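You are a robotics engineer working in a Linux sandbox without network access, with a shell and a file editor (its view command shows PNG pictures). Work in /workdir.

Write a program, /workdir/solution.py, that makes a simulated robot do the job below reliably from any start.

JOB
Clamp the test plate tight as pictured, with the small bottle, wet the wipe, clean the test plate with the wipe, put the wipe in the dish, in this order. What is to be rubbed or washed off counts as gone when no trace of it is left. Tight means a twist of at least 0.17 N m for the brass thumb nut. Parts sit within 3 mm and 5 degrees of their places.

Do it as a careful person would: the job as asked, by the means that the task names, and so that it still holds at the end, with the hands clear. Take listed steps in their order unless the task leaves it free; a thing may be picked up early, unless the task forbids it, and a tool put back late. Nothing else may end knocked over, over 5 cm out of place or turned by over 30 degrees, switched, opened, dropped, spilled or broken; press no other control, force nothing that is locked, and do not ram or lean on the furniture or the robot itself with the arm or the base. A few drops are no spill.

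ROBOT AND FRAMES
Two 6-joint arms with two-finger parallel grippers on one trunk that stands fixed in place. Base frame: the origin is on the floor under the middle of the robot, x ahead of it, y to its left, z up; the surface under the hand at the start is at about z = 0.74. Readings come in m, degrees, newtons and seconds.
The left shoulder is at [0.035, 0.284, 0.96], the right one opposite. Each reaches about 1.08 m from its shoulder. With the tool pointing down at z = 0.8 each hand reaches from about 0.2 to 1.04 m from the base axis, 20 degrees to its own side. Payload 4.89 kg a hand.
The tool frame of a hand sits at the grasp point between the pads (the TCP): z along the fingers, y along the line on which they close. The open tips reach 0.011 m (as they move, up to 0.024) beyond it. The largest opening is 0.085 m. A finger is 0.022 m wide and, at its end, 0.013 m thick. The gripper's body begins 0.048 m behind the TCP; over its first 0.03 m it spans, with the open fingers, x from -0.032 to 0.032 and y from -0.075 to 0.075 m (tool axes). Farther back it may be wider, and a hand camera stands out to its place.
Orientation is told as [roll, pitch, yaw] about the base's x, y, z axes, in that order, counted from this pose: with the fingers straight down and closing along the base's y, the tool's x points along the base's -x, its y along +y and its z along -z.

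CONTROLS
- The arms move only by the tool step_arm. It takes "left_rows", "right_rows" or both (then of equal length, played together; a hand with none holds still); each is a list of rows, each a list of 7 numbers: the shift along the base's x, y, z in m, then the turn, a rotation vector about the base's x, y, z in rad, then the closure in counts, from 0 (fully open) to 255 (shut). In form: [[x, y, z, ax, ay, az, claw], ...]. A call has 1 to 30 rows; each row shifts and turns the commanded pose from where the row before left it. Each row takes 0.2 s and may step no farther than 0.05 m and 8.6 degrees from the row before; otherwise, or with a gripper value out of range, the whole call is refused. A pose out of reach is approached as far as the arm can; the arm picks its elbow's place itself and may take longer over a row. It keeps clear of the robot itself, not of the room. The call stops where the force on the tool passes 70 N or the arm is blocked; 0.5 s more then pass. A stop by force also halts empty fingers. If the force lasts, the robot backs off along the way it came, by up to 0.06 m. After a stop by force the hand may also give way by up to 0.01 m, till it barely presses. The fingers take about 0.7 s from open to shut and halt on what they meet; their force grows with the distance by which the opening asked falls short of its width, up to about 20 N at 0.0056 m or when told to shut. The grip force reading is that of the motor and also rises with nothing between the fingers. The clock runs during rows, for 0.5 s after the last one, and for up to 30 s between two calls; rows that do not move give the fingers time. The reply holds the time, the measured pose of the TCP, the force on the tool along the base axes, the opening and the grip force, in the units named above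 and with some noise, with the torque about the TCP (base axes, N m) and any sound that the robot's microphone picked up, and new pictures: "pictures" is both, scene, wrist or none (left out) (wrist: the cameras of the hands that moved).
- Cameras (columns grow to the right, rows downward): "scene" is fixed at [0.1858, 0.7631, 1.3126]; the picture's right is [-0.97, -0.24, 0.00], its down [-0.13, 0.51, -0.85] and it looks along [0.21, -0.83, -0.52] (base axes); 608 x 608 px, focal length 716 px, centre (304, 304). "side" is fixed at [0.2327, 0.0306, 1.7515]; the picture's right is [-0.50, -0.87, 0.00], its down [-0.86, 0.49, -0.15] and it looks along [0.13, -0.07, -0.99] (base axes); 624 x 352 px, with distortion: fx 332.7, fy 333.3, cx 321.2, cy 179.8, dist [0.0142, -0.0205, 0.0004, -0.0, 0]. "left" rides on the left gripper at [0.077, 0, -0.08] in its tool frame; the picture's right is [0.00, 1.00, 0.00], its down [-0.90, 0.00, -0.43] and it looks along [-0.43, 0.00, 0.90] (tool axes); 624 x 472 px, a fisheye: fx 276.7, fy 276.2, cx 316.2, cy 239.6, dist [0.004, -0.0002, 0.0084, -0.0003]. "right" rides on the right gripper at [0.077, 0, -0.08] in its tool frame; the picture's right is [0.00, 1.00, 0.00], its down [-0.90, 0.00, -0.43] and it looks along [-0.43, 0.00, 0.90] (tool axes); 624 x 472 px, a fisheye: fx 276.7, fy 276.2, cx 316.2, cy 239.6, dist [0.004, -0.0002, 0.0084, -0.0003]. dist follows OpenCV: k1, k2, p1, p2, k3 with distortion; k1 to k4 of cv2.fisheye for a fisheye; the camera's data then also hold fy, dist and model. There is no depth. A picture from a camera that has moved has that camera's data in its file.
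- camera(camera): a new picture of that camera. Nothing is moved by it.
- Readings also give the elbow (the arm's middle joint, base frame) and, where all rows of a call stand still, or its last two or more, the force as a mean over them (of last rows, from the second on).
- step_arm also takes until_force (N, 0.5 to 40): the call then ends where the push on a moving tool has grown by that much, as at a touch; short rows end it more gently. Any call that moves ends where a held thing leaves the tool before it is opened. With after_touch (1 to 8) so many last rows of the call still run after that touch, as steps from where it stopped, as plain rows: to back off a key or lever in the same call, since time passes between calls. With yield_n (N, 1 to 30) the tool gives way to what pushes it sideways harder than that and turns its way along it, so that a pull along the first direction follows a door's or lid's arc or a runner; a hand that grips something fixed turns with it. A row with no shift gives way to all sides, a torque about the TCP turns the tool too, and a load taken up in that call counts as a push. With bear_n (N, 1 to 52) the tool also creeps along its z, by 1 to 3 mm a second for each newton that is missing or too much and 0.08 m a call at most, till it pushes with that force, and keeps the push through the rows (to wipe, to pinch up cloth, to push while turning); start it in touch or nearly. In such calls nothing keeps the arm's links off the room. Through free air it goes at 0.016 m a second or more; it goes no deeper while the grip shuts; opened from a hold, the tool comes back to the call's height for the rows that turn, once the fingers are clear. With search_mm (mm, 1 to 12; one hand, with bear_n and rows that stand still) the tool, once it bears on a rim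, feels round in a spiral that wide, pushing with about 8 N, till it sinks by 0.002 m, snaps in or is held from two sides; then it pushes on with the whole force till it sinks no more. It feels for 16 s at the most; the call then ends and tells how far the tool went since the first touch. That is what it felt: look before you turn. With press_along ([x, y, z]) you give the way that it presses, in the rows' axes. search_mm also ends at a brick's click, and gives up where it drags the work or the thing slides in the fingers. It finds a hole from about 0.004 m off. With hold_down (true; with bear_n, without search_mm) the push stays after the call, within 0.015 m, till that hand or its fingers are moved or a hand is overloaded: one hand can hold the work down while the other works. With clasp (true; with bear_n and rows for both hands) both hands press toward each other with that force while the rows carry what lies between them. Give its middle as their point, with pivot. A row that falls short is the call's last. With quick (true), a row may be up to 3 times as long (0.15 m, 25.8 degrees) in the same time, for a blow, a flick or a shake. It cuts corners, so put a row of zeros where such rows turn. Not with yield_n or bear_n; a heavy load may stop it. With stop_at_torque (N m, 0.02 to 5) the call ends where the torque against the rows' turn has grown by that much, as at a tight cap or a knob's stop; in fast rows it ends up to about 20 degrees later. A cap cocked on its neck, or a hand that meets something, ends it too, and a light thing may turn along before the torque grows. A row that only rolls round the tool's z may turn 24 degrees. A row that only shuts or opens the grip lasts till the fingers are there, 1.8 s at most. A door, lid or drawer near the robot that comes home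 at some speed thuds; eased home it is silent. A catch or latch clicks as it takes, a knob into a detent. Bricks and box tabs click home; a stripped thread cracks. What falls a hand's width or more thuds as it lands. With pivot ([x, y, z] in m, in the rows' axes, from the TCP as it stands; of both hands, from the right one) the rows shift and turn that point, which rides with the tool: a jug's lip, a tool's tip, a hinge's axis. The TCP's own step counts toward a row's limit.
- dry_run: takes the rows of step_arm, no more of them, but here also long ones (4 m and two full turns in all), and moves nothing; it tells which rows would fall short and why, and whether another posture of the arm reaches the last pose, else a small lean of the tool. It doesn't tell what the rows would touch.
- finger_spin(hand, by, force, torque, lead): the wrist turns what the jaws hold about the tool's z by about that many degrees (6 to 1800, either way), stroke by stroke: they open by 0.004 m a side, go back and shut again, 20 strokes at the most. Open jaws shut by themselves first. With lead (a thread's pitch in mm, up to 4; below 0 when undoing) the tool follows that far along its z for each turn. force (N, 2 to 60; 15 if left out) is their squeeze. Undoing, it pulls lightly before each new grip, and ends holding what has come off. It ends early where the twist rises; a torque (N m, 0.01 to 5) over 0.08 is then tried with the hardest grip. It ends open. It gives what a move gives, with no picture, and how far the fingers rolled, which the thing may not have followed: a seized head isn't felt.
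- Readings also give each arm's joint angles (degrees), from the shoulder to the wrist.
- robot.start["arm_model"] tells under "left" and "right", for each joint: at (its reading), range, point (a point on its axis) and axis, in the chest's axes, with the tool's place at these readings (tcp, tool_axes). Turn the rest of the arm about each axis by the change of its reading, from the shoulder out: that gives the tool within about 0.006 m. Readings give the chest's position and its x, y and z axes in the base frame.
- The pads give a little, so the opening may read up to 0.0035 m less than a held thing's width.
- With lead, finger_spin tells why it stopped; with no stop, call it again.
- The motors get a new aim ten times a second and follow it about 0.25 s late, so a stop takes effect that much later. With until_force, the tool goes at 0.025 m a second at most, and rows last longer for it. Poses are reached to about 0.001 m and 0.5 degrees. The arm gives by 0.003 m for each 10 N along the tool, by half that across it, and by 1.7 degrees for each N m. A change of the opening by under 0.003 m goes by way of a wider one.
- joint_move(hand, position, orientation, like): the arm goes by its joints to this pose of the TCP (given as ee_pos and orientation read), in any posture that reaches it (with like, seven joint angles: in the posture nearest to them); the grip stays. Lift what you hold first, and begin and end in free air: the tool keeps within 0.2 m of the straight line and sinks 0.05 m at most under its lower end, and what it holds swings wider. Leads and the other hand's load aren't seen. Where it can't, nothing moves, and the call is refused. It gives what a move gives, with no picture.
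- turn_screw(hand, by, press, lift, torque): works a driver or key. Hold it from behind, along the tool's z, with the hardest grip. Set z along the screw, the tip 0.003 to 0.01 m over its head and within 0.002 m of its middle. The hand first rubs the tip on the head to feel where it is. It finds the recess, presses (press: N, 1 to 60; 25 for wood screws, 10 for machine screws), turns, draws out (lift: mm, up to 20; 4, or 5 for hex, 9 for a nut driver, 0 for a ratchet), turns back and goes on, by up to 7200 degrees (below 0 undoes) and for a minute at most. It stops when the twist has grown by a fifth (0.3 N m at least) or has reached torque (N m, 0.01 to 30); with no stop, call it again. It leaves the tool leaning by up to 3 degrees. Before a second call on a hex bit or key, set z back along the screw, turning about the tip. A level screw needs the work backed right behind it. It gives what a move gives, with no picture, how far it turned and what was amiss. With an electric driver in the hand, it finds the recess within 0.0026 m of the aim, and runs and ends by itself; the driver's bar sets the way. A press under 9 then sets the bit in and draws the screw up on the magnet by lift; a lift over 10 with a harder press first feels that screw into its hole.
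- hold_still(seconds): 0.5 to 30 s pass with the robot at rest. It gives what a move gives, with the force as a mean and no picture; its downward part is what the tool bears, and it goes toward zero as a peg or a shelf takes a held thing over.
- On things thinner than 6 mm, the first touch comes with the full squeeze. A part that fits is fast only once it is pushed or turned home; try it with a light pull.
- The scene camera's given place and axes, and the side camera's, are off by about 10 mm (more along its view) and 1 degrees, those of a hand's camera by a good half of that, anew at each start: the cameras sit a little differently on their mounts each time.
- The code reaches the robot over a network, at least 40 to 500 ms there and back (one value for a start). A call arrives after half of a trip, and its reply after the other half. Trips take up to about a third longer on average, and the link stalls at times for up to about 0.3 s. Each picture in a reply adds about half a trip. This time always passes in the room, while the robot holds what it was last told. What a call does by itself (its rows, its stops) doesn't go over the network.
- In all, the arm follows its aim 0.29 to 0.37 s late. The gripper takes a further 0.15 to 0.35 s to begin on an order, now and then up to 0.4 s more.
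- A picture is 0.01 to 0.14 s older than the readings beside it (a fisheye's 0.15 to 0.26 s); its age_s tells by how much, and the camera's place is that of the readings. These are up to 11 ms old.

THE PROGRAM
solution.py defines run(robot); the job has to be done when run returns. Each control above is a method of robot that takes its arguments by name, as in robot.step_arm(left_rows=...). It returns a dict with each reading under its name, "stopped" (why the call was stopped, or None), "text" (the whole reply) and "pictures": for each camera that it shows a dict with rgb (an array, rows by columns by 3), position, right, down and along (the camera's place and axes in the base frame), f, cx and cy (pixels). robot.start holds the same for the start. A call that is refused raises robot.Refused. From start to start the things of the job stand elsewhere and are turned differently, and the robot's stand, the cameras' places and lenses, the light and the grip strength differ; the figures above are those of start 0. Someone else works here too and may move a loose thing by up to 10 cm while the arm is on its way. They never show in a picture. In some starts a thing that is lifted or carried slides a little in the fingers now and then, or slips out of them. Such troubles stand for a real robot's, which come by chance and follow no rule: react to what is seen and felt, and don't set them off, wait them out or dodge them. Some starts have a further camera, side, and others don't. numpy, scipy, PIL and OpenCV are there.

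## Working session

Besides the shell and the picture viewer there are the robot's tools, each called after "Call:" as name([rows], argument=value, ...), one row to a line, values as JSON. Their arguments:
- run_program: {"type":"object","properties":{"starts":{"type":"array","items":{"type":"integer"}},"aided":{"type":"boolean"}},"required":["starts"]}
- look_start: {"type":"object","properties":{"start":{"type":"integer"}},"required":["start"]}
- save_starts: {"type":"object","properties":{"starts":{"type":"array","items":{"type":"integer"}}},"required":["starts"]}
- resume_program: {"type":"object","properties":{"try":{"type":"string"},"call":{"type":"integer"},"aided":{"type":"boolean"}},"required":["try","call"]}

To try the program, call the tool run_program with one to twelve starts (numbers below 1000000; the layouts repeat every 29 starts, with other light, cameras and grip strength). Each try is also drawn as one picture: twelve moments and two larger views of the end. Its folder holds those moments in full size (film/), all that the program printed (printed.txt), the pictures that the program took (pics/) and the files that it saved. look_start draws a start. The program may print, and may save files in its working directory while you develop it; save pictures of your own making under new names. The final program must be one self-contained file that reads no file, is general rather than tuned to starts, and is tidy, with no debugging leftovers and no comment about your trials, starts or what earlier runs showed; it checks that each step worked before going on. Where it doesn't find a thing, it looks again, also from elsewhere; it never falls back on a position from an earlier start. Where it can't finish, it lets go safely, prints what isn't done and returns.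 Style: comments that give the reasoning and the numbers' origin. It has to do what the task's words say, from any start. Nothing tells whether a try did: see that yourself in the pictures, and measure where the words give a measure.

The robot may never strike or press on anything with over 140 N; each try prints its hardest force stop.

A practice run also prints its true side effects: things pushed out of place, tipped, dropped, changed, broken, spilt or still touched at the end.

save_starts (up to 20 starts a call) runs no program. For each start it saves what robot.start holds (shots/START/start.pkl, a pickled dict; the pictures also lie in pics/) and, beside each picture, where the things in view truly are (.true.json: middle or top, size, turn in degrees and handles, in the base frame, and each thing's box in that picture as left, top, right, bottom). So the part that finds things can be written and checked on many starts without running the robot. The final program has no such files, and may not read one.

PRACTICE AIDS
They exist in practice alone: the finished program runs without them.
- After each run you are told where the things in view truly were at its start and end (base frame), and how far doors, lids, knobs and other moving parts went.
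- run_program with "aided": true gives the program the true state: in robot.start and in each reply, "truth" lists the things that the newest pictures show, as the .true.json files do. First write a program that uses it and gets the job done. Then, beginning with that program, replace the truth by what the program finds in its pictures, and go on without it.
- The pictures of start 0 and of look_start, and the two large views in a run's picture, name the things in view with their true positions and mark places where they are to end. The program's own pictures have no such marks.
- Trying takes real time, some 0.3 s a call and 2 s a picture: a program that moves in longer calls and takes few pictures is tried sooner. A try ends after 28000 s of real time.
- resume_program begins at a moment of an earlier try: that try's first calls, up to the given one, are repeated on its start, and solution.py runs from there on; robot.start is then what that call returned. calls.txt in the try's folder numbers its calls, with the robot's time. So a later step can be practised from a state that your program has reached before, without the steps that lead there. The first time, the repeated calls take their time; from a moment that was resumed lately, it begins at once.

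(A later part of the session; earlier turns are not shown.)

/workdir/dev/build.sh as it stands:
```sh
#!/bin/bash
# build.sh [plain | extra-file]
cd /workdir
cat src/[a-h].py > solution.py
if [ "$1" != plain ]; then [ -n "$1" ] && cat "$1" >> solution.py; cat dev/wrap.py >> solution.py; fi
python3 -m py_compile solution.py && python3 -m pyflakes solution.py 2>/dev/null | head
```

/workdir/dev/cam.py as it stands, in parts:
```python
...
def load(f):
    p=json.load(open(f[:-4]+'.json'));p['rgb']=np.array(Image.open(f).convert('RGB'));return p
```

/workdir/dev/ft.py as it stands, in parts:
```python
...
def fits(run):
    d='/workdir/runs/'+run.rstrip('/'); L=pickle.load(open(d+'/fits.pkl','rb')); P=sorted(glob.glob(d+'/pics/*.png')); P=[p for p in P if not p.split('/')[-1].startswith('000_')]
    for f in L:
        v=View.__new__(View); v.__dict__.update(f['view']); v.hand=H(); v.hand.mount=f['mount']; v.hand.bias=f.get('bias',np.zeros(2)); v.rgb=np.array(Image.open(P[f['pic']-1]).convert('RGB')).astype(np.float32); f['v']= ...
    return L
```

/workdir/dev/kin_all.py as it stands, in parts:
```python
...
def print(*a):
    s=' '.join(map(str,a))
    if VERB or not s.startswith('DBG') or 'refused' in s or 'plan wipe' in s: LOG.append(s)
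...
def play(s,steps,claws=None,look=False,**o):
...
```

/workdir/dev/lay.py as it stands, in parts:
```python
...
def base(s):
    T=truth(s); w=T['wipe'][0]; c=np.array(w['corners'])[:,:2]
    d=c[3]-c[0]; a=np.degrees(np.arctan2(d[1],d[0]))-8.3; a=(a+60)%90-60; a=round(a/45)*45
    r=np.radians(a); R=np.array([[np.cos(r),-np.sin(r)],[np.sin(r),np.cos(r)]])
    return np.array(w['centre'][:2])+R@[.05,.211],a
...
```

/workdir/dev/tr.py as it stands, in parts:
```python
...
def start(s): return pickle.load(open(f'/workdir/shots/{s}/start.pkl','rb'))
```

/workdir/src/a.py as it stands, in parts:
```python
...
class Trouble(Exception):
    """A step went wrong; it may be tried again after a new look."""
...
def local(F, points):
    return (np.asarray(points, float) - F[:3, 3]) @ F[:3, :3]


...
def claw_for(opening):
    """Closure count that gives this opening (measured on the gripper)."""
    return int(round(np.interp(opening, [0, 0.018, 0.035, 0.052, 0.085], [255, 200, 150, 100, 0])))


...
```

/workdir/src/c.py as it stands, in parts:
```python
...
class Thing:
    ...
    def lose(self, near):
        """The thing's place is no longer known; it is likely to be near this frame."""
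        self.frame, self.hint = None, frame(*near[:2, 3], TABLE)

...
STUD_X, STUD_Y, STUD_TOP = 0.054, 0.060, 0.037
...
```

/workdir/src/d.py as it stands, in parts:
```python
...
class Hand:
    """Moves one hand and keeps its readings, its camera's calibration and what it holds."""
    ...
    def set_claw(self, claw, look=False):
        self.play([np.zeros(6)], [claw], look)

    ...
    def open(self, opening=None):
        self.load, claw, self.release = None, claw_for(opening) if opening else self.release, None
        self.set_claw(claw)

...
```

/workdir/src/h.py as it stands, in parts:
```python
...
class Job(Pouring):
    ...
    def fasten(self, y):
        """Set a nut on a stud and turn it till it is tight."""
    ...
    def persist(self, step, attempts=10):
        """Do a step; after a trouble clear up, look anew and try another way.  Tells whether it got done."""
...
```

```bash
cd /workdir; cat > dev/x_slip.py <<'E'


def run(robot):
    job = Job(robot)
    rng = np.random.default_rng(int(robot.start['left_ee_pos'][0] * 1e4) + int(robot.start['pictures']['left']['rgb'].sum()) % 1000)
    dropped, move0, find0, spin0, over0 = [], Hand.move, Job.find, robot.finger_spin, Job.over_nut
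    NAMES = {'plate': 'test plate', 'silver bar': 'head clamp bar', 'red bar': 'tail clamp bar', 'nut': 'brass thumb nut'}
    import sys
    def move(hand, *poses, **k):
        thing = hand.load
        if thing and thing.name in WHICH and thing not in dropped and sys._getframe(2).f_code.co_name == 'thread' and len(poses) > 2:
            dropped.append(thing)
            steps = hand.steps(poses, k.get('pace', 0.045), min(8, 250 * k.get('pace', 0.045))); n = int(rng.integers(1, len(steps) + 1))
            claw = claw_for(hand.opening + 0.005)
            try: hand.play(steps[:n + 2], ([255] * n + [claw] * 2)[:len(steps[:n + 2])])
            except Trouble: pass
            try: hand.set_claw(claw)
            except Trouble: pass
            if hand.load: thing.lose(hand.frame @ hand.hold); hand.load = None
            raise Trouble(f'LET GO {thing.name} at row {n}/{len(steps)} {local(job.base.frame, (hand.frame @ hand.hold)[:3, 3]).round(3)}')
        return move0(hand, *poses, **k)
    def find(self, thing, *a):
        find0(self, thing, *a)
        if thing in dropped:
            print('DBG truth', [(t['centre'], t.get('yaw'), t.get('tilt')) for t in SPY.truth if t['name'] == NAMES[thing.name]])
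    def spin(**k):
        o = spin0(**{**k, 'by': 400}); o['stopped'] = o['stopped'] or 'torque asked'; return o
    def over(self, *a): over0(self, *a); return 0
    Hand.move, Job.find, robot.finger_spin, Job.over_nut = move, find, spin, over
    for name, step in {"find": job.get_acquainted, "plate": job.mount_plate, "silver": job.mount_head_bar, "nut L": lambda: job.fasten(STUD_Y),
                       "nut R": lambda: job.fasten(-STUD_Y), "red": job.mount_tail_bar}.items():
        if not job.persist(step, 5):
            print('FAILED', name)
            job.persist(job.recover, 1)
            if name in ('plate', 'silver'): break
    job.persist(job.park, 1)
WHICH = ('plate', 'silver bar', 'red bar', 'nut')
E
python3 - <<'E'
import pickle
f=pickle.load(open('/workdir/runs/053_start46/fits.pkl','rb'))[-1]
print([t for t in f['truth'] if 'nut' in t['name']])
E
dev/build.sh dev/x_slip.py
```

```text
[{'name': 'brass thumb nut', 'centre': [0.425, -0.043, 0.781], 'size': [0.025, 0.025, 0.015], 'yaw': 105.0, 'tilt': 148, 'foot_top_z': [0.767, 0.796]}, {'name': 'brass thumb nut', 'centre': [0.406, 0.06, 0.777], 'size': [0.025, 0.025, 0.015], 'yaw': 77.0, 'tilt': 0, 'foot_top_z': [0.77, 0.785]}]
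```

Call:
run_program(starts=[1,2,6,8,10,13,14,19,22,27], aided=true)

```text
start 1: the program ran to its end; ended at 734 s after 236 calls; force stops 2, the hardest at 70 N; side effects: none; picture: runs/058_start1/film.png
truly, at the start (base frame, m): test plate middle [0.402, 0.211, 0.749], turned -93.0 degrees; head clamp bar middle [0.563, 0.244, 0.746], turned 109.0 degrees; tail clamp bar middle [0.699, 0.198, 0.747], turned -91.0 degrees; brass thumb nut middle [0.695, -0.011, 0.747], turned 131.0 degrees; brass thumb nut middle [0.471, -0.256, 0.747], turned -116.0 degrees; small bottle middle [0.545, -0.263, 0.813], turned 15.0 degrees; wipe middle [0.402, -0.26, 0.743]; waste top [0.655, -0.15, 0.744], turned -90.0 degrees; small bottle flip lid middle [0.537, -0.233, 0.902], turned to 130.0 degrees (shut 0.0, open 140.0); small bottle cap middle [0.545, -0.263, 0.88], turned 15.0 degrees; dish middle [0.655, -0.15, 0.751], turned -90.0 degrees; leaflet middle [0.837, -0.074, 0.873], turned -88.0 degrees; keeper cap middle [0.502, 0.59, 0.874], turned -90.0 degrees; scrap tray middle [0.502, 0.455, 0.757], turned -90.0 degrees; leaflet middle [0.791, 0.695, 0.873], turned -90.0 degrees; gum pipe middle [0.502, 0.695, 0.853], turned -90.0 degrees
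truly, at the end (base frame, m): test plate middle [0.452, -0.05, 0.765], turned -90.0 degrees; head clamp bar middle [0.506, -0.049, 0.763], turned 90.0 degrees; tail clamp bar middle [0.699, 0.198, 0.747], turned -91.0 degrees; brass thumb nut middle [0.695, -0.011, 0.747], turned 131.0 degrees; brass thumb nut middle [0.471, -0.256, 0.747], turned -116.0 degrees; small bottle middle [0.545, -0.263, 0.813], turned 15.0 degrees; wipe middle [0.402, -0.26, 0.743]; waste top [0.655, -0.15, 0.744], turned -90.0 degrees; keeper cap middle [0.502, 0.59, 0.874], turned -90.0 degrees; gum pipe middle [0.502, 0.695, 0.853], turned -90.0 degrees; steel roller middle [0.502, 0.695, 0.819], turned -90.0 degrees; keeper cap middle [0.502, 0.8, 0.874], turned -90.0 degrees; new blue roller middle [0.502, 0.695, 0.786], turned -90.0 degrees; small bottle cap middle [0.545, -0.263, 0.88], turned 15.0 degrees; scrap tray middle [0.502, 0.455, 0.757], turned -90.0 degrees; small bottle flip lid middle [0.537, -0.233, 0.902], turned to 130.0 degrees (shut 0.0, open 140.0)
truly, parts that move: small bottle flip lid turns from 0 (shut) to 140 (open) degrees: 130 at the start, 130 to 130 on the way, 130 at the end
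[39 109s] Trouble: the plate is not where it was
[50 137s] Trouble: LET GO plate at row 4/10 [-0.017  0.119  0.069]
[57 163s] Trouble: stopped in row 17 (left hand): the force on the tool passed its limit at 70 N (the readings are from after the stop); the commanded pose is now the measured one
[82 294s] Trouble: stopped in row 15 (left hand): the force on the tool passed its limit at 70 N (the readings are from after the stop); the commanded pose is now the measured one
[146 505s] Trouble: LET GO silver bar at row 8/9 [0.054 0.001 0.041]
[172 561s] Trouble: the silver bar is not to be seen
[193 616s] Trouble: the silver bar is not to be seen
[214 670s] Trouble: the silver bar is not to be seen
[235 722s] Trouble: the silver bar is not to be seen
[235 722s] FAILED silver

start 2: the program ran to its end; ended at 262 s after 73 calls; force stops 0; side effects: none; picture: runs/058_start2/film.png
truly, at the start (base frame, m): test plate middle [0.327, 0.215, 0.749], turned -93.0 degrees; head clamp bar middle [0.445, 0.253, 0.746], turned -86.0 degrees; tail clamp bar middle [0.516, 0.194, 0.747], turned -91.0 degrees; brass thumb nut middle [0.465, 0.036, 0.747], turned 29.0 degrees; brass thumb nut middle [0.593, 0.202, 0.747], turned 107.0 degrees; small bottle middle [0.557, 0.005, 0.813], turned 102.0 degrees; wipe middle [0.302, -0.26, 0.743]; waste top [0.544, -0.171, 0.744], turned -100.0 degrees; small bottle flip lid middle [0.527, -0.001, 0.902], turned to 130.0 degrees (shut 0.0, open 140.0); small bottle cap middle [0.557, 0.005, 0.88], turned 102.0 degrees; leaflet middle [0.733, -0.031, 0.873], turned -87.0 degrees; dish middle [0.544, -0.171, 0.751], turned -100.0 degrees; keeper cap middle [0.402, 0.59, 0.874], turned -90.0 degrees; scrap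 tray middle [0.402, 0.455, 0.757], turned -90.0 degrees; gum pipe middle [0.402, 0.695, 0.853], turned -90.0 degrees; leaflet middle [0.691, 0.695, 0.873], turned -90.0 degrees
truly, at the end (base frame, m): test plate middle [0.336, -0.024, 0.78], turned -90.0 degrees; head clamp bar middle [0.445, 0.253, 0.746], turned -86.0 degrees; tail clamp bar middle [0.516, 0.194, 0.747], turned -91.0 degrees; brass thumb nut middle [0.465, 0.036, 0.747], turned 29.0 degrees; brass thumb nut middle [0.593, 0.202, 0.747], turned 107.0 degrees; small bottle middle [0.557, 0.005, 0.813], turned 102.0 degrees; wipe middle [0.302, -0.26, 0.743]; waste top [0.544, -0.171, 0.744], turned -100.0 degrees; keeper cap middle [0.402, 0.59, 0.874], turned -90.0 degrees; gum pipe middle [0.402, 0.695, 0.853], turned -90.0 degrees; steel roller middle [0.402, 0.695, 0.819], turned -90.0 degrees; keeper cap middle [0.402, 0.8, 0.874], turned -90.0 degrees; new blue roller middle [0.402, 0.695, 0.786], turned -90.0 degrees; scrap tray middle [0.402, 0.455, 0.757], turned -90.0 degrees
truly, parts that move: small bottle flip lid turns from 0 (shut) to 140 (open) degrees: 130 at the start, 130 to 130 on the way, 130 at the end
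[46 120s] Trouble: LET GO plate at row 6/8 [ 0.001 -0.001  0.044]
[53 142s] Trouble: the plate is not where it was
[58 182s] Trouble: the fingers met something beside the plate
[64 218s] Trouble: the fingers met something beside the plate
[70 254s] Trouble: the fingers met something beside the plate
[70 254s] FAILED plate

start 6: the program ran to its end; ended at 392 s after 131 calls; force stops 1, the hardest at 70 N; side effects: none; picture: runs/058_start6/film.png
truly, at the start (base frame, m): test plate middle [0.42, 0.206, 0.749], turned 14.0 degrees; head clamp bar middle [0.568, 0.241, 0.746], turned -88.0 degrees; tail clamp bar middle [0.612, 0.219, 0.747], turned -92.0 degrees; brass thumb nut middle [0.686, 0.29, 0.747], turned 119.0 degrees; brass thumb nut middle [0.677, 0.07, 0.747], turned -146.0 degrees; small bottle middle [0.532, -0.277, 0.813], turned -37.0 degrees; wipe middle [0.402, -0.26, 0.743]; waste top [0.628, -0.156, 0.744], turned -93.0 degrees; small bottle flip lid middle [0.55, -0.252, 0.902], turned to 130.0 degrees (shut 0.0, open 140.0); small bottle cap middle [0.532, -0.277, 0.88], turned -37.0 degrees; dish middle [0.628, -0.156, 0.751], turned -93.0 degrees; scrap tray middle [0.502, 0.455, 0.757], turned -90.0 degrees; keeper cap middle [0.502, 0.59, 0.874], turned -90.0 degrees; leaflet middle [0.819, -0.002, 0.873], turned -87.0 degrees; leaflet middle [0.791, 0.695, 0.873], turned -90.0 degrees; gum pipe middle [0.502, 0.695, 0.853], turned -90.0 degrees
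truly, at the end (base frame, m): test plate middle [0.451, -0.051, 0.765], turned -90.0 degrees; head clamp bar middle [0.486, -0.053, 0.768], turned -97.0 degrees; tail clamp bar middle [0.612, 0.219, 0.747], turned -92.0 degrees; brass thumb nut middle [0.686, 0.29, 0.747], turned 119.0 degrees; brass thumb nut middle [0.677, 0.07, 0.747], turned -146.0 degrees; small bottle middle [0.532, -0.277, 0.813], turned -37.0 degrees; wipe middle [0.402, -0.26, 0.743]; waste top [0.628, -0.156, 0.744], turned -93.0 degrees; keeper cap middle [0.502, 0.59, 0.874], turned -90.0 degrees; gum pipe middle [0.502, 0.695, 0.853], turned -90.0 degrees; steel roller middle [0.502, 0.695, 0.819], turned -90.0 degrees; keeper cap middle [0.502, 0.8, 0.874], turned -90.0 degrees; small bottle cap middle [0.532, -0.277, 0.88], turned -37.0 degrees; new blue roller middle [0.502, 0.695, 0.786], turned -90.0 degrees; small bottle flip lid middle [0.55, -0.252, 0.902], turned to 130.0 degrees (shut 0.0, open 140.0); scrap tray middle [0.502, 0.455, 0.757], turned -90.0 degrees
truly, parts that move: small bottle flip lid turns from 0 (shut) to 140 (open) degrees: 130 at the start, 130 to 130 on the way, 130 at the end
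[46 118s] Trouble: LET GO plate at row 2/15 [-0.036  0.18   0.067]
[56 153s] Trouble: stopped in row 15 (left hand): the force on the tool passed its limit at 70 N (the readings are from after the stop); the commanded pose is now the measured one
[109 318s] Trouble: LET GO silver bar at row 9/9 [ 0.053 -0.     0.042]
[126 365s] Trouble: the silver bar is not where it was
[130 381s] Trouble: no way to take the silver bar
[130 381s] Trouble: no way to take the silver bar
[130 381s] Trouble: no way to take the silver bar
[130 381s] FAILED silver

start 8: the program ran to its end; ended at 755 s after 219 calls; force stops 1, the hardest at 70 N; side effects: none; picture: runs/058_start8/film.png
truly, at the start (base frame, m): test plate middle [0.362, 0.123, 0.749], turned -93.0 degrees; head clamp bar middle [0.496, 0.165, 0.746], turned -81.0 degrees; tail clamp bar middle [0.551, 0.107, 0.747], turned -92.0 degrees; brass thumb nut middle [0.582, -0.079, 0.747], turned -151.0 degrees; brass thumb nut middle [0.603, 0.028, 0.747], turned 152.0 degrees; small bottle middle [0.438, -0.395, 0.813], turned 94.0 degrees; wipe middle [0.352, -0.36, 0.743]; waste top [0.602, -0.223, 0.744], turned -88.0 degrees; small bottle cap middle [0.438, -0.395, 0.88], turned 94.0 degrees; small bottle flip lid middle [0.407, -0.398, 0.902], turned to 130.0 degrees (shut 0.0, open 140.0); leaflet middle [0.786, -0.054, 0.873], turned -93.0 degrees; dish middle [0.602, -0.223, 0.751], turned -88.0 degrees; scrap tray middle [0.452, 0.355, 0.757], turned -90.0 degrees; light switch rocker middle [0.946, -0.52, 1.143], turned to 7.0 degrees (shut -7.0, open 7.0); keeper cap middle [0.452, 0.49, 0.874], turned -90.0 degrees
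truly, at the end (base frame, m): test plate middle [0.402, -0.15, 0.765], turned -90.0 degrees; head clamp bar middle [0.493, 0.028, 0.762], turned -79.0 degrees; tail clamp bar middle [0.551, 0.107, 0.747], turned -92.0 degrees; brass thumb nut middle [0.582, -0.079, 0.747], turned -151.0 degrees; brass thumb nut middle [0.603, 0.028, 0.747], turned 152.0 degrees; small bottle middle [0.438, -0.395, 0.813], turned 94.0 degrees; wipe middle [0.352, -0.36, 0.743]; waste top [0.602, -0.223, 0.744], turned -88.0 degrees; keeper cap middle [0.452, 0.49, 0.874], turned -90.0 degrees; small bottle flip lid middle [0.407, -0.398, 0.902], turned to 130.0 degrees (shut 0.0, open 140.0); gum pipe middle [0.452, 0.595, 0.853], turned -90.0 degrees; small bottle cap middle [0.438, -0.395, 0.88], turned 94.0 degrees; keeper cap middle [0.452, 0.7, 0.874], turned -90.0 degrees; steel roller middle [0.452, 0.595, 0.819], turned -90.0 degrees; new blue roller middle [0.452, 0.595, 0.786], turned -90.0 degrees
truly, parts that move: small bottle flip lid turns from 0 (shut) to 140 (open) degrees: 130 at the start, 130 to 130 on the way, 130 at the end; light switch rocker turns from -7 (shut) to 7 (open) degrees: 7 at the start, 7 to 7 on the way, 7 at the end
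[46 120s] Trouble: LET GO plate at row 3/9 [-0.016  0.119  0.069]
[77 276s] Trouble: stopped in row 30 (left hand): the force on the tool passed its limit at 70 N (the readings are from after the stop); the commanded pose is now the measured one
[111 446s] Trouble: the plate is not where it was
[145 528s] Trouble: LET GO silver bar at row 3/10 [0.075 0.156 0.07 ]
[151 548s] Trouble: the silver bar is not where it was
[177 627s] Trouble: the silver bar is not where it was
[193 674s] Trouble: the silver bar is not where it was
[218 741s] Trouble: the silver bar is not to be seen
[218 741s] FAILED silver

start 10: the program ran to its end; ended at 1025 s after 517 calls; force stops 0; side effects: none; picture: runs/058_start10/film.png
truly, at the start (base frame, m): test plate middle [0.423, 0.111, 0.749], turned -84.0 degrees; head clamp bar middle [0.545, 0.156, 0.746], turned -95.0 degrees; tail clamp bar middle [0.692, 0.07, 0.747], turned -91.0 degrees; brass thumb nut middle [0.506, -0.34, 0.747], turned 93.0 degrees; brass thumb nut middle [0.617, -0.045, 0.747], turned 151.0 degrees; small bottle middle [0.571, -0.402, 0.813], turned 132.0 degrees; wipe middle [0.402, -0.36, 0.743]; waste top [0.639, -0.237, 0.744], turned -96.0 degrees; small bottle cap middle [0.571, -0.402, 0.88], turned 132.0 degrees; small bottle flip lid middle [0.548, -0.423, 0.902], turned to 130.0 degrees (shut 0.0, open 140.0); leaflet middle [0.838, -0.194, 0.873], turned -94.0 degrees; dish middle [0.639, -0.237, 0.751], turned -96.0 degrees; scrap tray middle [0.502, 0.355, 0.757], turned -90.0 degrees; keeper cap middle [0.502, 0.49, 0.874], turned -90.0 degrees
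truly, at the end (base frame, m): test plate middle [0.452, -0.15, 0.765], turned -90.0 degrees; head clamp bar middle [0.505, -0.15, 0.763], turned -90.0 degrees; tail clamp bar middle [0.423, -0.146, 0.764], turned -90.0 degrees; brass thumb nut middle [0.506, -0.21, 0.782], turned -132.0 degrees; brass thumb nut middle [0.64, -0.088, 0.753], turned 105.0 degrees; small bottle middle [0.571, -0.402, 0.813], turned 132.0 degrees; wipe middle [0.402, -0.36, 0.743]; waste top [0.639, -0.237, 0.744], turned -96.0 degrees; small bottle flip lid middle [0.548, -0.423, 0.902], turned to 130.0 degrees (shut 0.0, open 140.0); small bottle cap middle [0.571, -0.402, 0.88], turned 132.0 degrees; new blue roller middle [0.502, 0.595, 0.786], turned -90.0 degrees
truly, parts that move: small bottle flip lid turns from 0 (shut) to 140 (open) degrees: 130 at the start, 130 to 130 on the way, 130 at the end
[46 123s] Trouble: LET GO plate at row 7/8 [-0.001  0.     0.043]
[63 166s] Trouble: LET GO silver bar at row 1/9 [0.08  0.22  0.069]
[106 256s] Trouble: LET GO nut at row 21/23 [0.054 0.062 0.044]
[126 302s] Trouble: the nut is not where it was
[142 338s] Trouble: the nut is not where it was
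[158 372s] Trouble: the nut is not where it was
[171 402s] Trouble: LET GO nut at row 6/27 [ 0.055 -0.12   0.069]
[171 402s] FAILED nut L
[202 495s] Trouble: LET GO red bar at row 9/11 [-0.063 -0.     0.033]
[282 627s] Trouble: the red bar doesn't go on
[353 751s] Trouble: the red bar doesn't go on
[437 883s] Trouble: the red bar doesn't go on
[511 1006s] Trouble: the red bar doesn't go on
[511 1006s] FAILED red

start 13: the program ran to its end; ended at 149 s after 52 calls; force stops 0; side effects: none; picture: runs/058_start13/film.png
truly, at the start (base frame, m): test plate middle [0.437, 0.221, 0.749], turned -91.0 degrees; head clamp bar middle [0.555, 0.261, 0.746], turned -97.0 degrees; tail clamp bar middle [0.644, 0.185, 0.747], turned -72.0 degrees; brass thumb nut middle [0.641, 0.039, 0.747], turned 179.0 degrees; brass thumb nut middle [0.584, -0.053, 0.747], turned -96.0 degrees; small bottle middle [0.586, -0.286, 0.813], turned -124.0 degrees; wipe middle [0.402, -0.26, 0.743]; waste top [0.626, -0.164, 0.744], turned -96.0 degrees; small bottle flip lid middle [0.612, -0.303, 0.902], turned to 130.0 degrees (shut 0.0, open 140.0); small bottle cap middle [0.586, -0.286, 0.88], turned -124.0 degrees; dish middle [0.626, -0.164, 0.751], turned -96.0 degrees; keeper cap middle [0.502, 0.59, 0.874], turned -90.0 degrees; scrap tray middle [0.502, 0.455, 0.757], turned -90.0 degrees; leaflet middle [0.84, 0.085, 0.873], turned -87.0 degrees; light switch rocker middle [0.996, -0.42, 1.143], turned to 7.0 degrees (shut -7.0, open 7.0); gum pipe middle [0.502, 0.695, 0.853], turned -90.0 degrees
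truly, at the end (base frame, m): test plate middle [0.449, 0.063, 0.775], turned -91.0 degrees; head clamp bar middle [0.555, 0.261, 0.746], turned -97.0 degrees; tail clamp bar middle [0.644, 0.185, 0.747], turned -72.0 degrees; brass thumb nut middle [0.641, 0.039, 0.747], turned 179.0 degrees; brass thumb nut middle [0.584, -0.053, 0.747], turned -96.0 degrees; small bottle middle [0.586, -0.286, 0.813], turned -124.0 degrees; wipe middle [0.402, -0.26, 0.743]; waste top [0.626, -0.164, 0.744], turned -96.0 degrees; keeper cap middle [0.502, 0.59, 0.874], turned -90.0 degrees; gum pipe middle [0.502, 0.695, 0.853], turned -90.0 degrees; steel roller middle [0.502, 0.695, 0.819], turned -90.0 degrees; new blue roller middle [0.502, 0.695, 0.786], turned -90.0 degrees; small bottle flip lid middle [0.612, -0.303, 0.902], turned to 130.0 degrees (shut 0.0, open 140.0); small bottle cap middle [0.586, -0.286, 0.88], turned -124.0 degrees; scrap tray middle [0.502, 0.455, 0.757], turned -90.0 degrees
truly, parts that move: small bottle flip lid turns from 0 (shut) to 140 (open) degrees: 130 at the start, 130 to 130 on the way, 130 at the end; light switch rocker turns from -7 (shut) to 7 (open) degrees: 7 at the start, 7 to 7 on the way, 7 at the end
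[46 126s] Trouble: LET GO plate at row 5/9 [-0.001  0.038  0.067]
[51 134s] Trouble: no place to draw the plate out by
[51 134s] Trouble: no place to draw the plate out by
[51 134s] Trouble: no place to draw the plate out by
[51 134s] Trouble: no place to draw the plate out by
[51 134s] FAILED plate

start 14: the program ran to its end; ended at 499 s after 114 calls; force stops 2, the hardest at 70 N; side effects: none; picture: runs/058_start14/film.png
truly, at the start (base frame, m): test plate middle [0.744, 0.244, 0.749], turned -138.0 degrees; head clamp bar middle [0.858, 0.16, 0.746], turned -128.0 degrees; tail clamp bar middle [0.833, 0.054, 0.747], turned -134.0 degrees; brass thumb nut middle [0.793, -0.097, 0.747], turned 56.0 degrees; brass thumb nut middle [0.703, -0.088, 0.747], turned 37.0 degrees; small bottle middle [0.591, -0.315, 0.813], turned 123.0 degrees; wipe middle [0.383, -0.115, 0.743]; waste top [0.647, -0.205, 0.744], turned -126.0 degrees; small bottle flip lid middle [0.565, -0.332, 0.902], turned to 130.0 degrees (shut 0.0, open 140.0); small bottle cap middle [0.591, -0.315, 0.88], turned 123.0 degrees; dish middle [0.647, -0.205, 0.751], turned -126.0 degrees; leaflet middle [0.929, -0.201, 0.873], turned -130.0 degrees; keeper cap middle [1.055, 0.416, 0.874], turned -135.0 degrees; scrap tray middle [0.96, 0.32, 0.757], turned -135.0 degrees
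truly, at the end (base frame, m): test plate middle [0.751, 0.235, 0.749], turned -143.0 degrees; head clamp bar middle [0.858, 0.16, 0.746], turned -128.0 degrees; tail clamp bar middle [0.833, 0.054, 0.747], turned -134.0 degrees; brass thumb nut middle [0.793, -0.097, 0.747], turned 56.0 degrees; brass thumb nut middle [0.703, -0.088, 0.747], turned 37.0 degrees; small bottle middle [0.591, -0.315, 0.813], turned 123.0 degrees; wipe middle [0.383, -0.115, 0.743]; waste top [0.647, -0.205, 0.744], turned -126.0 degrees; small bottle flip lid middle [0.565, -0.332, 0.902], turned to 130.0 degrees (shut 0.0, open 140.0); small bottle cap middle [0.591, -0.315, 0.88], turned 123.0 degrees
truly, parts that move: small bottle flip lid turns from 0 (shut) to 140 (open) degrees: 130 at the start, 130 to 130 on the way, 130 at the end
[39 123s] Trouble: the plate is not where it was
[50 155s] Trouble: LET GO plate at row 3/8 [-0.025  0.086  0.069]
[82 332s] Trouble: stopped in row 28 (left hand): the force on the tool passed its limit at 70 N (the readings are from after the stop); the commanded pose is now the measured one
[93 386s] Trouble: stopped in row 13 (left hand): the force on the tool passed its limit at 70 N (the readings are from after the stop); the commanded pose is now the measured one
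[113 488s] Trouble: the plate is not where it was
[113 488s] FAILED plate

start 19: the program ran to its end; ended at 522 s after 122 calls; force stops 2, the hardest at 70 N; side effects: none; picture: runs/058_start19/film.png
truly, at the start (base frame, m): test plate middle [0.401, 0.243, 0.749], turned -94.0 degrees; head clamp bar middle [0.553, 0.217, 0.746], turned -95.0 degrees; tail clamp bar middle [0.677, 0.124, 0.747], turned -100.0 degrees; brass thumb nut middle [0.638, 0.329, 0.747], turned 178.0 degrees; brass thumb nut middle [0.601, 0.057, 0.747], turned 167.0 degrees; small bottle middle [0.489, -0.292, 0.813], turned -50.0 degrees; wipe middle [0.402, -0.26, 0.743]; waste top [0.63, -0.206, 0.744], turned 67.0 degrees; small bottle flip lid middle [0.513, -0.273, 0.902], turned to 130.0 degrees (shut 0.0, open 140.0); small bottle cap middle [0.489, -0.292, 0.88], turned -50.0 degrees; scrap tray middle [0.502, 0.455, 0.757], turned -90.0 degrees; keeper cap middle [0.502, 0.59, 0.874], turned -90.0 degrees; dish middle [0.63, -0.206, 0.751], turned 67.0 degrees; gum pipe middle [0.502, 0.695, 0.853], turned -90.0 degrees; leaflet middle [0.839, 0.006, 0.873], turned -85.0 degrees; steel roller middle [0.502, 0.695, 0.819], turned -90.0 degrees
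truly, at the end (base frame, m): test plate middle [0.421, 0.21, 0.749], turned -111.0 degrees; head clamp bar middle [0.553, 0.217, 0.746], turned -95.0 degrees; tail clamp bar middle [0.677, 0.124, 0.747], turned -100.0 degrees; brass thumb nut middle [0.638, 0.329, 0.747], turned 178.0 degrees; brass thumb nut middle [0.601, 0.057, 0.747], turned 167.0 degrees; small bottle middle [0.489, -0.292, 0.813], turned -50.0 degrees; wipe middle [0.402, -0.26, 0.743]; waste top [0.63, -0.206, 0.744], turned 67.0 degrees; keeper cap middle [0.502, 0.59, 0.874], turned -90.0 degrees; gum pipe middle [0.502, 0.695, 0.853], turned -90.0 degrees; steel roller middle [0.502, 0.695, 0.819], turned -90.0 degrees; small bottle cap middle [0.489, -0.292, 0.88], turned -50.0 degrees; keeper cap middle [0.502, 0.8, 0.874], turned -90.0 degrees; small bottle flip lid middle [0.513, -0.273, 0.902], turned to 130.0 degrees (shut 0.0, open 140.0); new blue roller middle [0.502, 0.695, 0.786], turned -90.0 degrees; scrap tray middle [0.502, 0.455, 0.757], turned -90.0 degrees
truly, parts that move: small bottle flip lid turns from 0 (shut) to 140 (open) degrees: 130 at the start, 130 to 130 on the way, 130 at the end
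[46 122s] Trouble: LET GO plate at row 5/9 [-0.007  0.043  0.07 ]
[69 230s] Trouble: the plate has been turned
[94 385s] Trouble: stopped in row 30 (left hand): the force on the tool passed its limit at 70 N (the readings are from after the stop); the commanded pose is now the measured one
[113 475s] Trouble: the plate is not where it was
[119 514s] Trouble: stopped in row 23 (left hand): the force on the tool passed its limit at 70 N (the readings are from after the stop); the commanded pose is now the measured one
[119 514s] FAILED plate

start 22: the program ran to its end; ended at 319 s after 120 calls; force stops 0; side effects: none; picture: runs/058_start22/film.png
truly, at the start (base frame, m): test plate middle [0.436, 0.281, 0.749], turned -94.0 degrees; head clamp bar middle [0.554, 0.316, 0.746], turned -86.0 degrees; tail clamp bar middle [0.603, 0.164, 0.747], turned -92.0 degrees; brass thumb nut middle [0.65, 0.231, 0.747], turned -103.0 degrees; brass thumb nut middle [0.668, 0.041, 0.747], turned 135.0 degrees; small bottle middle [0.484, -0.214, 0.813], turned 20.0 degrees; wipe middle [0.402, -0.21, 0.743]; waste top [0.635, -0.116, 0.744], turned -91.0 degrees; small bottle flip lid middle [0.474, -0.185, 0.902], turned to 130.0 degrees (shut 0.0, open 140.0); small bottle cap middle [0.484, -0.214, 0.88], turned 20.0 degrees; scrap tray middle [0.502, 0.505, 0.757], turned -90.0 degrees; keeper cap middle [0.502, 0.64, 0.874], turned -90.0 degrees; dish middle [0.635, -0.116, 0.751], turned -91.0 degrees; gum pipe middle [0.502, 0.745, 0.853], turned -90.0 degrees; leaflet middle [0.83, 0.108, 0.873], turned -94.0 degrees; steel roller middle [0.502, 0.745, 0.819], turned -90.0 degrees
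truly, at the end (base frame, m): test plate middle [0.453, 0.0, 0.765], turned -90.0 degrees; head clamp bar middle [0.506, 0.001, 0.763], turned -90.0 degrees; tail clamp bar middle [0.603, 0.164, 0.747], turned -92.0 degrees; brass thumb nut middle [0.65, 0.231, 0.747], turned -103.0 degrees; brass thumb nut middle [0.668, 0.041, 0.747], turned 135.0 degrees; small bottle middle [0.484, -0.214, 0.813], turned 20.0 degrees; wipe middle [0.402, -0.21, 0.743]; waste top [0.635, -0.116, 0.744], turned -91.0 degrees; keeper cap middle [0.502, 0.64, 0.874], turned -90.0 degrees; gum pipe middle [0.502, 0.745, 0.853], turned -90.0 degrees; steel roller middle [0.502, 0.745, 0.819], turned -90.0 degrees; scrap tray middle [0.502, 0.505, 0.757], turned -90.0 degrees; keeper cap middle [0.502, 0.85, 0.874], turned -90.0 degrees; new blue roller middle [0.502, 0.745, 0.786], turned -90.0 degrees; small bottle cap middle [0.484, -0.214, 0.88], turned 20.0 degrees
truly, parts that move: small bottle flip lid turns from 0 (shut) to 140 (open) degrees: 130 at the start, 130 to 130 on the way, 130 at the end
[46 115s] Trouble: LET GO plate at row 7/9 [0.004 0.003 0.041]
[63 154s] Trouble: LET GO silver bar at row 10/10 [ 0.054 -0.001  0.042]
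[90 216s] Trouble: the silver bar is not where it was
[106 261s] Trouble: the silver bar is not where it was
[112 283s] Trouble: the silver bar is not where it was
[117 307s] Trouble: the silver bar is not where it was
[117 307s] FAILED silver

start 27: the program ran to its end; ended at 301 s after 74 calls; force stops 0; side effects: none; picture: runs/058_start27/film.png
truly, at the start (base frame, m): test plate middle [0.623, 0.221, 0.749], turned 98.0 degrees; head clamp bar middle [0.761, 0.265, 0.746], turned -93.0 degrees; tail clamp bar middle [0.834, 0.186, 0.747], turned -101.0 degrees; brass thumb nut middle [0.8, 0.006, 0.747], turned -165.0 degrees; brass thumb nut middle [0.645, -0.324, 0.747], turned 47.0 degrees; small bottle middle [0.771, -0.318, 0.813], turned 76.0 degrees; wipe middle [0.602, -0.26, 0.743]; waste top [0.812, -0.196, 0.744], turned -100.0 degrees; small bottle flip lid middle [0.741, -0.311, 0.902], turned to 130.0 degrees (shut 0.0, open 140.0); small bottle cap middle [0.771, -0.318, 0.88], turned 76.0 degrees; dish middle [0.812, -0.196, 0.751], turned -100.0 degrees; scrap tray middle [0.702, 0.455, 0.757], turned -90.0 degrees; keeper cap middle [0.702, 0.59, 0.874], turned -90.0 degrees
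truly, at the end (base frame, m): test plate middle [0.638, 0.0, 0.779], turned 0.0 degrees; head clamp bar middle [0.761, 0.265, 0.746], turned -93.0 degrees; tail clamp bar middle [0.834, 0.186, 0.747], turned -101.0 degrees; brass thumb nut middle [0.8, 0.006, 0.747], turned -165.0 degrees; brass thumb nut middle [0.645, -0.324, 0.747], turned 47.0 degrees; small bottle middle [0.771, -0.318, 0.813], turned 76.0 degrees; wipe middle [0.602, -0.26, 0.743]; waste top [0.812, -0.196, 0.744], turned -100.0 degrees; keeper cap middle [0.702, 0.59, 0.874], turned -90.0 degrees
truly, parts that move: small bottle flip lid turns from 0 (shut) to 140 (open) degrees: 130 at the start, 130 to 130 on the way, 130 at the end
[46 119s] Trouble: LET GO plate at row 13/26 [-0.017  0.037  0.07 ]
[54 155s] Trouble: the plate is not where it was
[60 190s] Trouble: the plate is not where it was
[65 227s] Trouble: the plate is not where it was
[71 279s] Trouble: the plate is not where it was
[71 279s] FAILED plate
```

```bash
cd /workdir; for d in runs/058_*; do echo == $d; grep -A4 "LET GO" $d/dbg.txt | grep "LET GO\|truth\|find" | cut -c1-150; done
```

```text
== runs/058_start1
[50 p23 137s] Trouble: LET GO plate at row 4/10 [-0.017  0.119  0.069]
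[55 p24 145s] DBG find plate merit 0.46 [  0.4247   0.1131   0.74   -93.169   -0.    ]
[55 p24 145s] DBG truth [([0.427, 0.112, 0.768], -91.0, 9)]
[146 p35 505s] Trouble: LET GO silver bar at row 8/9 [0.054 0.001 0.041]
[151 p36 512s] DBG find silver bar merit 0.00 None
[151 p36 512s] DBG truth [([0.506, -0.049, 0.763], 90.0, 0)]
[161 p41 534s] DBG find silver bar merit 0.00 None
[161 p41 534s] DBG truth [([0.506, -0.049, 0.763], 90.0, 0)]
== runs/058_start10
[46 p21 123s] Trouble: LET GO plate at row 7/8 [-0.001  0.     0.043]
[51 p22 131s] DBG find plate merit 0.57 [  0.4518  -0.1491   0.756  -89.9324  -0.    ]
[51 p22 131s] DBG truth [([0.452, -0.15, 0.765], -90.0, 0)]
[63 p26 166s] Trouble: LET GO silver bar at row 1/9 [0.08  0.22  0.069]
[68 p27 174s] DBG find silver bar merit 0.84 [ 0.5382  0.1264  0.74   86.4917 -0.    ]
[68 p27 174s] DBG truth [([0.538, 0.126, 0.746], -93.0, 0)]
[106 p36 256s] Trouble: LET GO nut at row 21/23 [0.054 0.062 0.044]
[113 p38 271s] DBG find nut merit 0.00 None
[113 p38 271s] DBG truth [([0.506, -0.34, 0.747], 93.0, 0), ([0.64, -0.088, 0.753], 105.0, 90)]
[123 p43 290s] DBG find nut merit 0.38 [ 0.6468 -0.0877  0.74   -0.2472 -0.    ]
[171 p62 402s] Trouble: LET GO nut at row 6/27 [ 0.055 -0.12   0.069]
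[176 p63 409s] DBG find nut merit 0.86 [ 0.5061 -0.2806  0.756  -0.2472 -0.    ]
[176 p63 409s] DBG truth [([0.506, -0.281, 0.763], 147.0, 0), ([0.64, -0.088, 0.753], 105.0, 90)]
[202 p71 495s] Trouble: LET GO red bar at row 9/11 [-0.063 -0.     0.033]
[207 p72 504s] DBG find red bar merit 0.63 [ 0.4251 -0.1462  0.756  89.6491 -0.    ]
[207 p72 504s] DBG truth [([0.424, -0.146, 0.764], -90.0, 180)]
== runs/058_start13
[46 p21 126s] Trouble: LET GO plate at row 5/9 [-0.001  0.038  0.067]
[51 p22 134s] DBG find plate merit 0.27 [  0.4473   0.0597   0.74   -91.2594  -0.    ]
[51 p22 134s] DBG truth [([0.449, 0.063, 0.775], -91.0, 14)]
== runs/058_start14
[50 p23 155s] Trouble: LET GO plate at row 3/8 [-0.025  0.086  0.069]
[55 p24 166s] DBG find plate merit 0.46 [   0.6369    0.1322    0.74   -137.23     -0.    ]
[55 p24 166s] DBG truth [([0.637, 0.128, 0.771], -134.0, 10)]
== runs/058_start19
[46 p21 122s] Trouble: LET GO plate at row 5/9 [-0.007  0.043  0.07 ]
[51 p22 131s] DBG find plate merit 0.30 [  0.4308   0.0632   0.74   -92.3607  -0.    ]
[51 p22 131s] DBG truth [([0.433, 0.067, 0.775], -91.0, 14)]
== runs/058_start2
[46 p21 120s] Trouble: LET GO plate at row 6/8 [ 0.001 -0.001  0.044]
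[51 p22 128s] DBG find plate merit 0.18 [  0.3508  -0.0208   0.756  -89.9536  -0.    ]
[51 p22 128s] DBG truth [([0.351, -0.02, 0.782], -90.0, 4)]
== runs/058_start22
[46 p21 115s] Trouble: LET GO plate at row 7/9 [0.004 0.003 0.041]
[51 p22 121s] DBG find plate merit 0.55 [  0.451    0.0008   0.756  -90.1648  -0.    ]
[51 p22 121s] DBG truth [([0.453, 0.0, 0.765], -90.0, 0)]
[63 p26 154s] Trouble: LET GO silver bar at row 10/10 [ 0.054 -0.001  0.042]
[67 p27 160s] DBG find silver bar merit 0.00 None
[67 p27 160s] DBG truth [([0.506, 0.001, 0.763], -90.0, 0)]
[77 p32 180s] DBG find silver bar merit 0.00 None
[77 p32 180s] DBG truth [([0.506, 0.001, 0.763], -90.0, 0)]
== runs/058_start27
[46 p21 119s] Trouble: LET GO plate at row 13/26 [-0.017  0.037  0.07 ]
[51 p22 127s] DBG find plate merit 0.30 [ 0.6396 -0.0025  0.756  -1.6972 -0.    ]
[51 p22 127s] DBG truth [([0.638, 0.0, 0.779], 0.0, 7)]
== runs/058_start6
[46 p21 118s] Trouble: LET GO plate at row 2/15 [-0.036  0.18   0.067]
[51 p22 126s] DBG find plate merit 0.54 [ 0.4181  0.1546  0.74   -1.6043 -0.    ]
[51 p22 126s] DBG truth [([0.418, 0.157, 0.757], -1.0, 6)]
[109 p32 318s] Trouble: LET GO silver bar at row 9/9 [ 0.053 -0.     0.042]
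[114 p33 325s] DBG find silver bar merit 0.00 None
[114 p33 325s] DBG truth [([0.486, -0.053, 0.768], -97.0, 90)]
[124 p38 349s] DBG find silver bar merit 0.15 [ 0.7436 -0.126   0.74   94.5533 -0.    ]
[124 p38 349s] DBG truth [([0.486, -0.053, 0.768], -97.0, 90)]
== runs/058_start8
[46 p21 120s] Trouble: LET GO plate at row 3/9 [-0.016  0.119  0.069]
[51 p22 128s] DBG find plate merit 0.45 [  0.3835   0.0019   0.74   -93.5561  -0.    ]
[51 p22 128s] DBG truth [([0.385, 0.004, 0.768], -93.0, 11)]
[145 p33 528s] Trouble: LET GO silver bar at row 3/10 [0.075 0.156 0.07 ]
[149 p34 533s] DBG find silver bar merit 0.15 [ 0.6959 -0.1967  0.74   92.2296 -0.    ]
[149 p34 533s] DBG truth [([0.493, 0.028, 0.762], -79.0, 91)]
```

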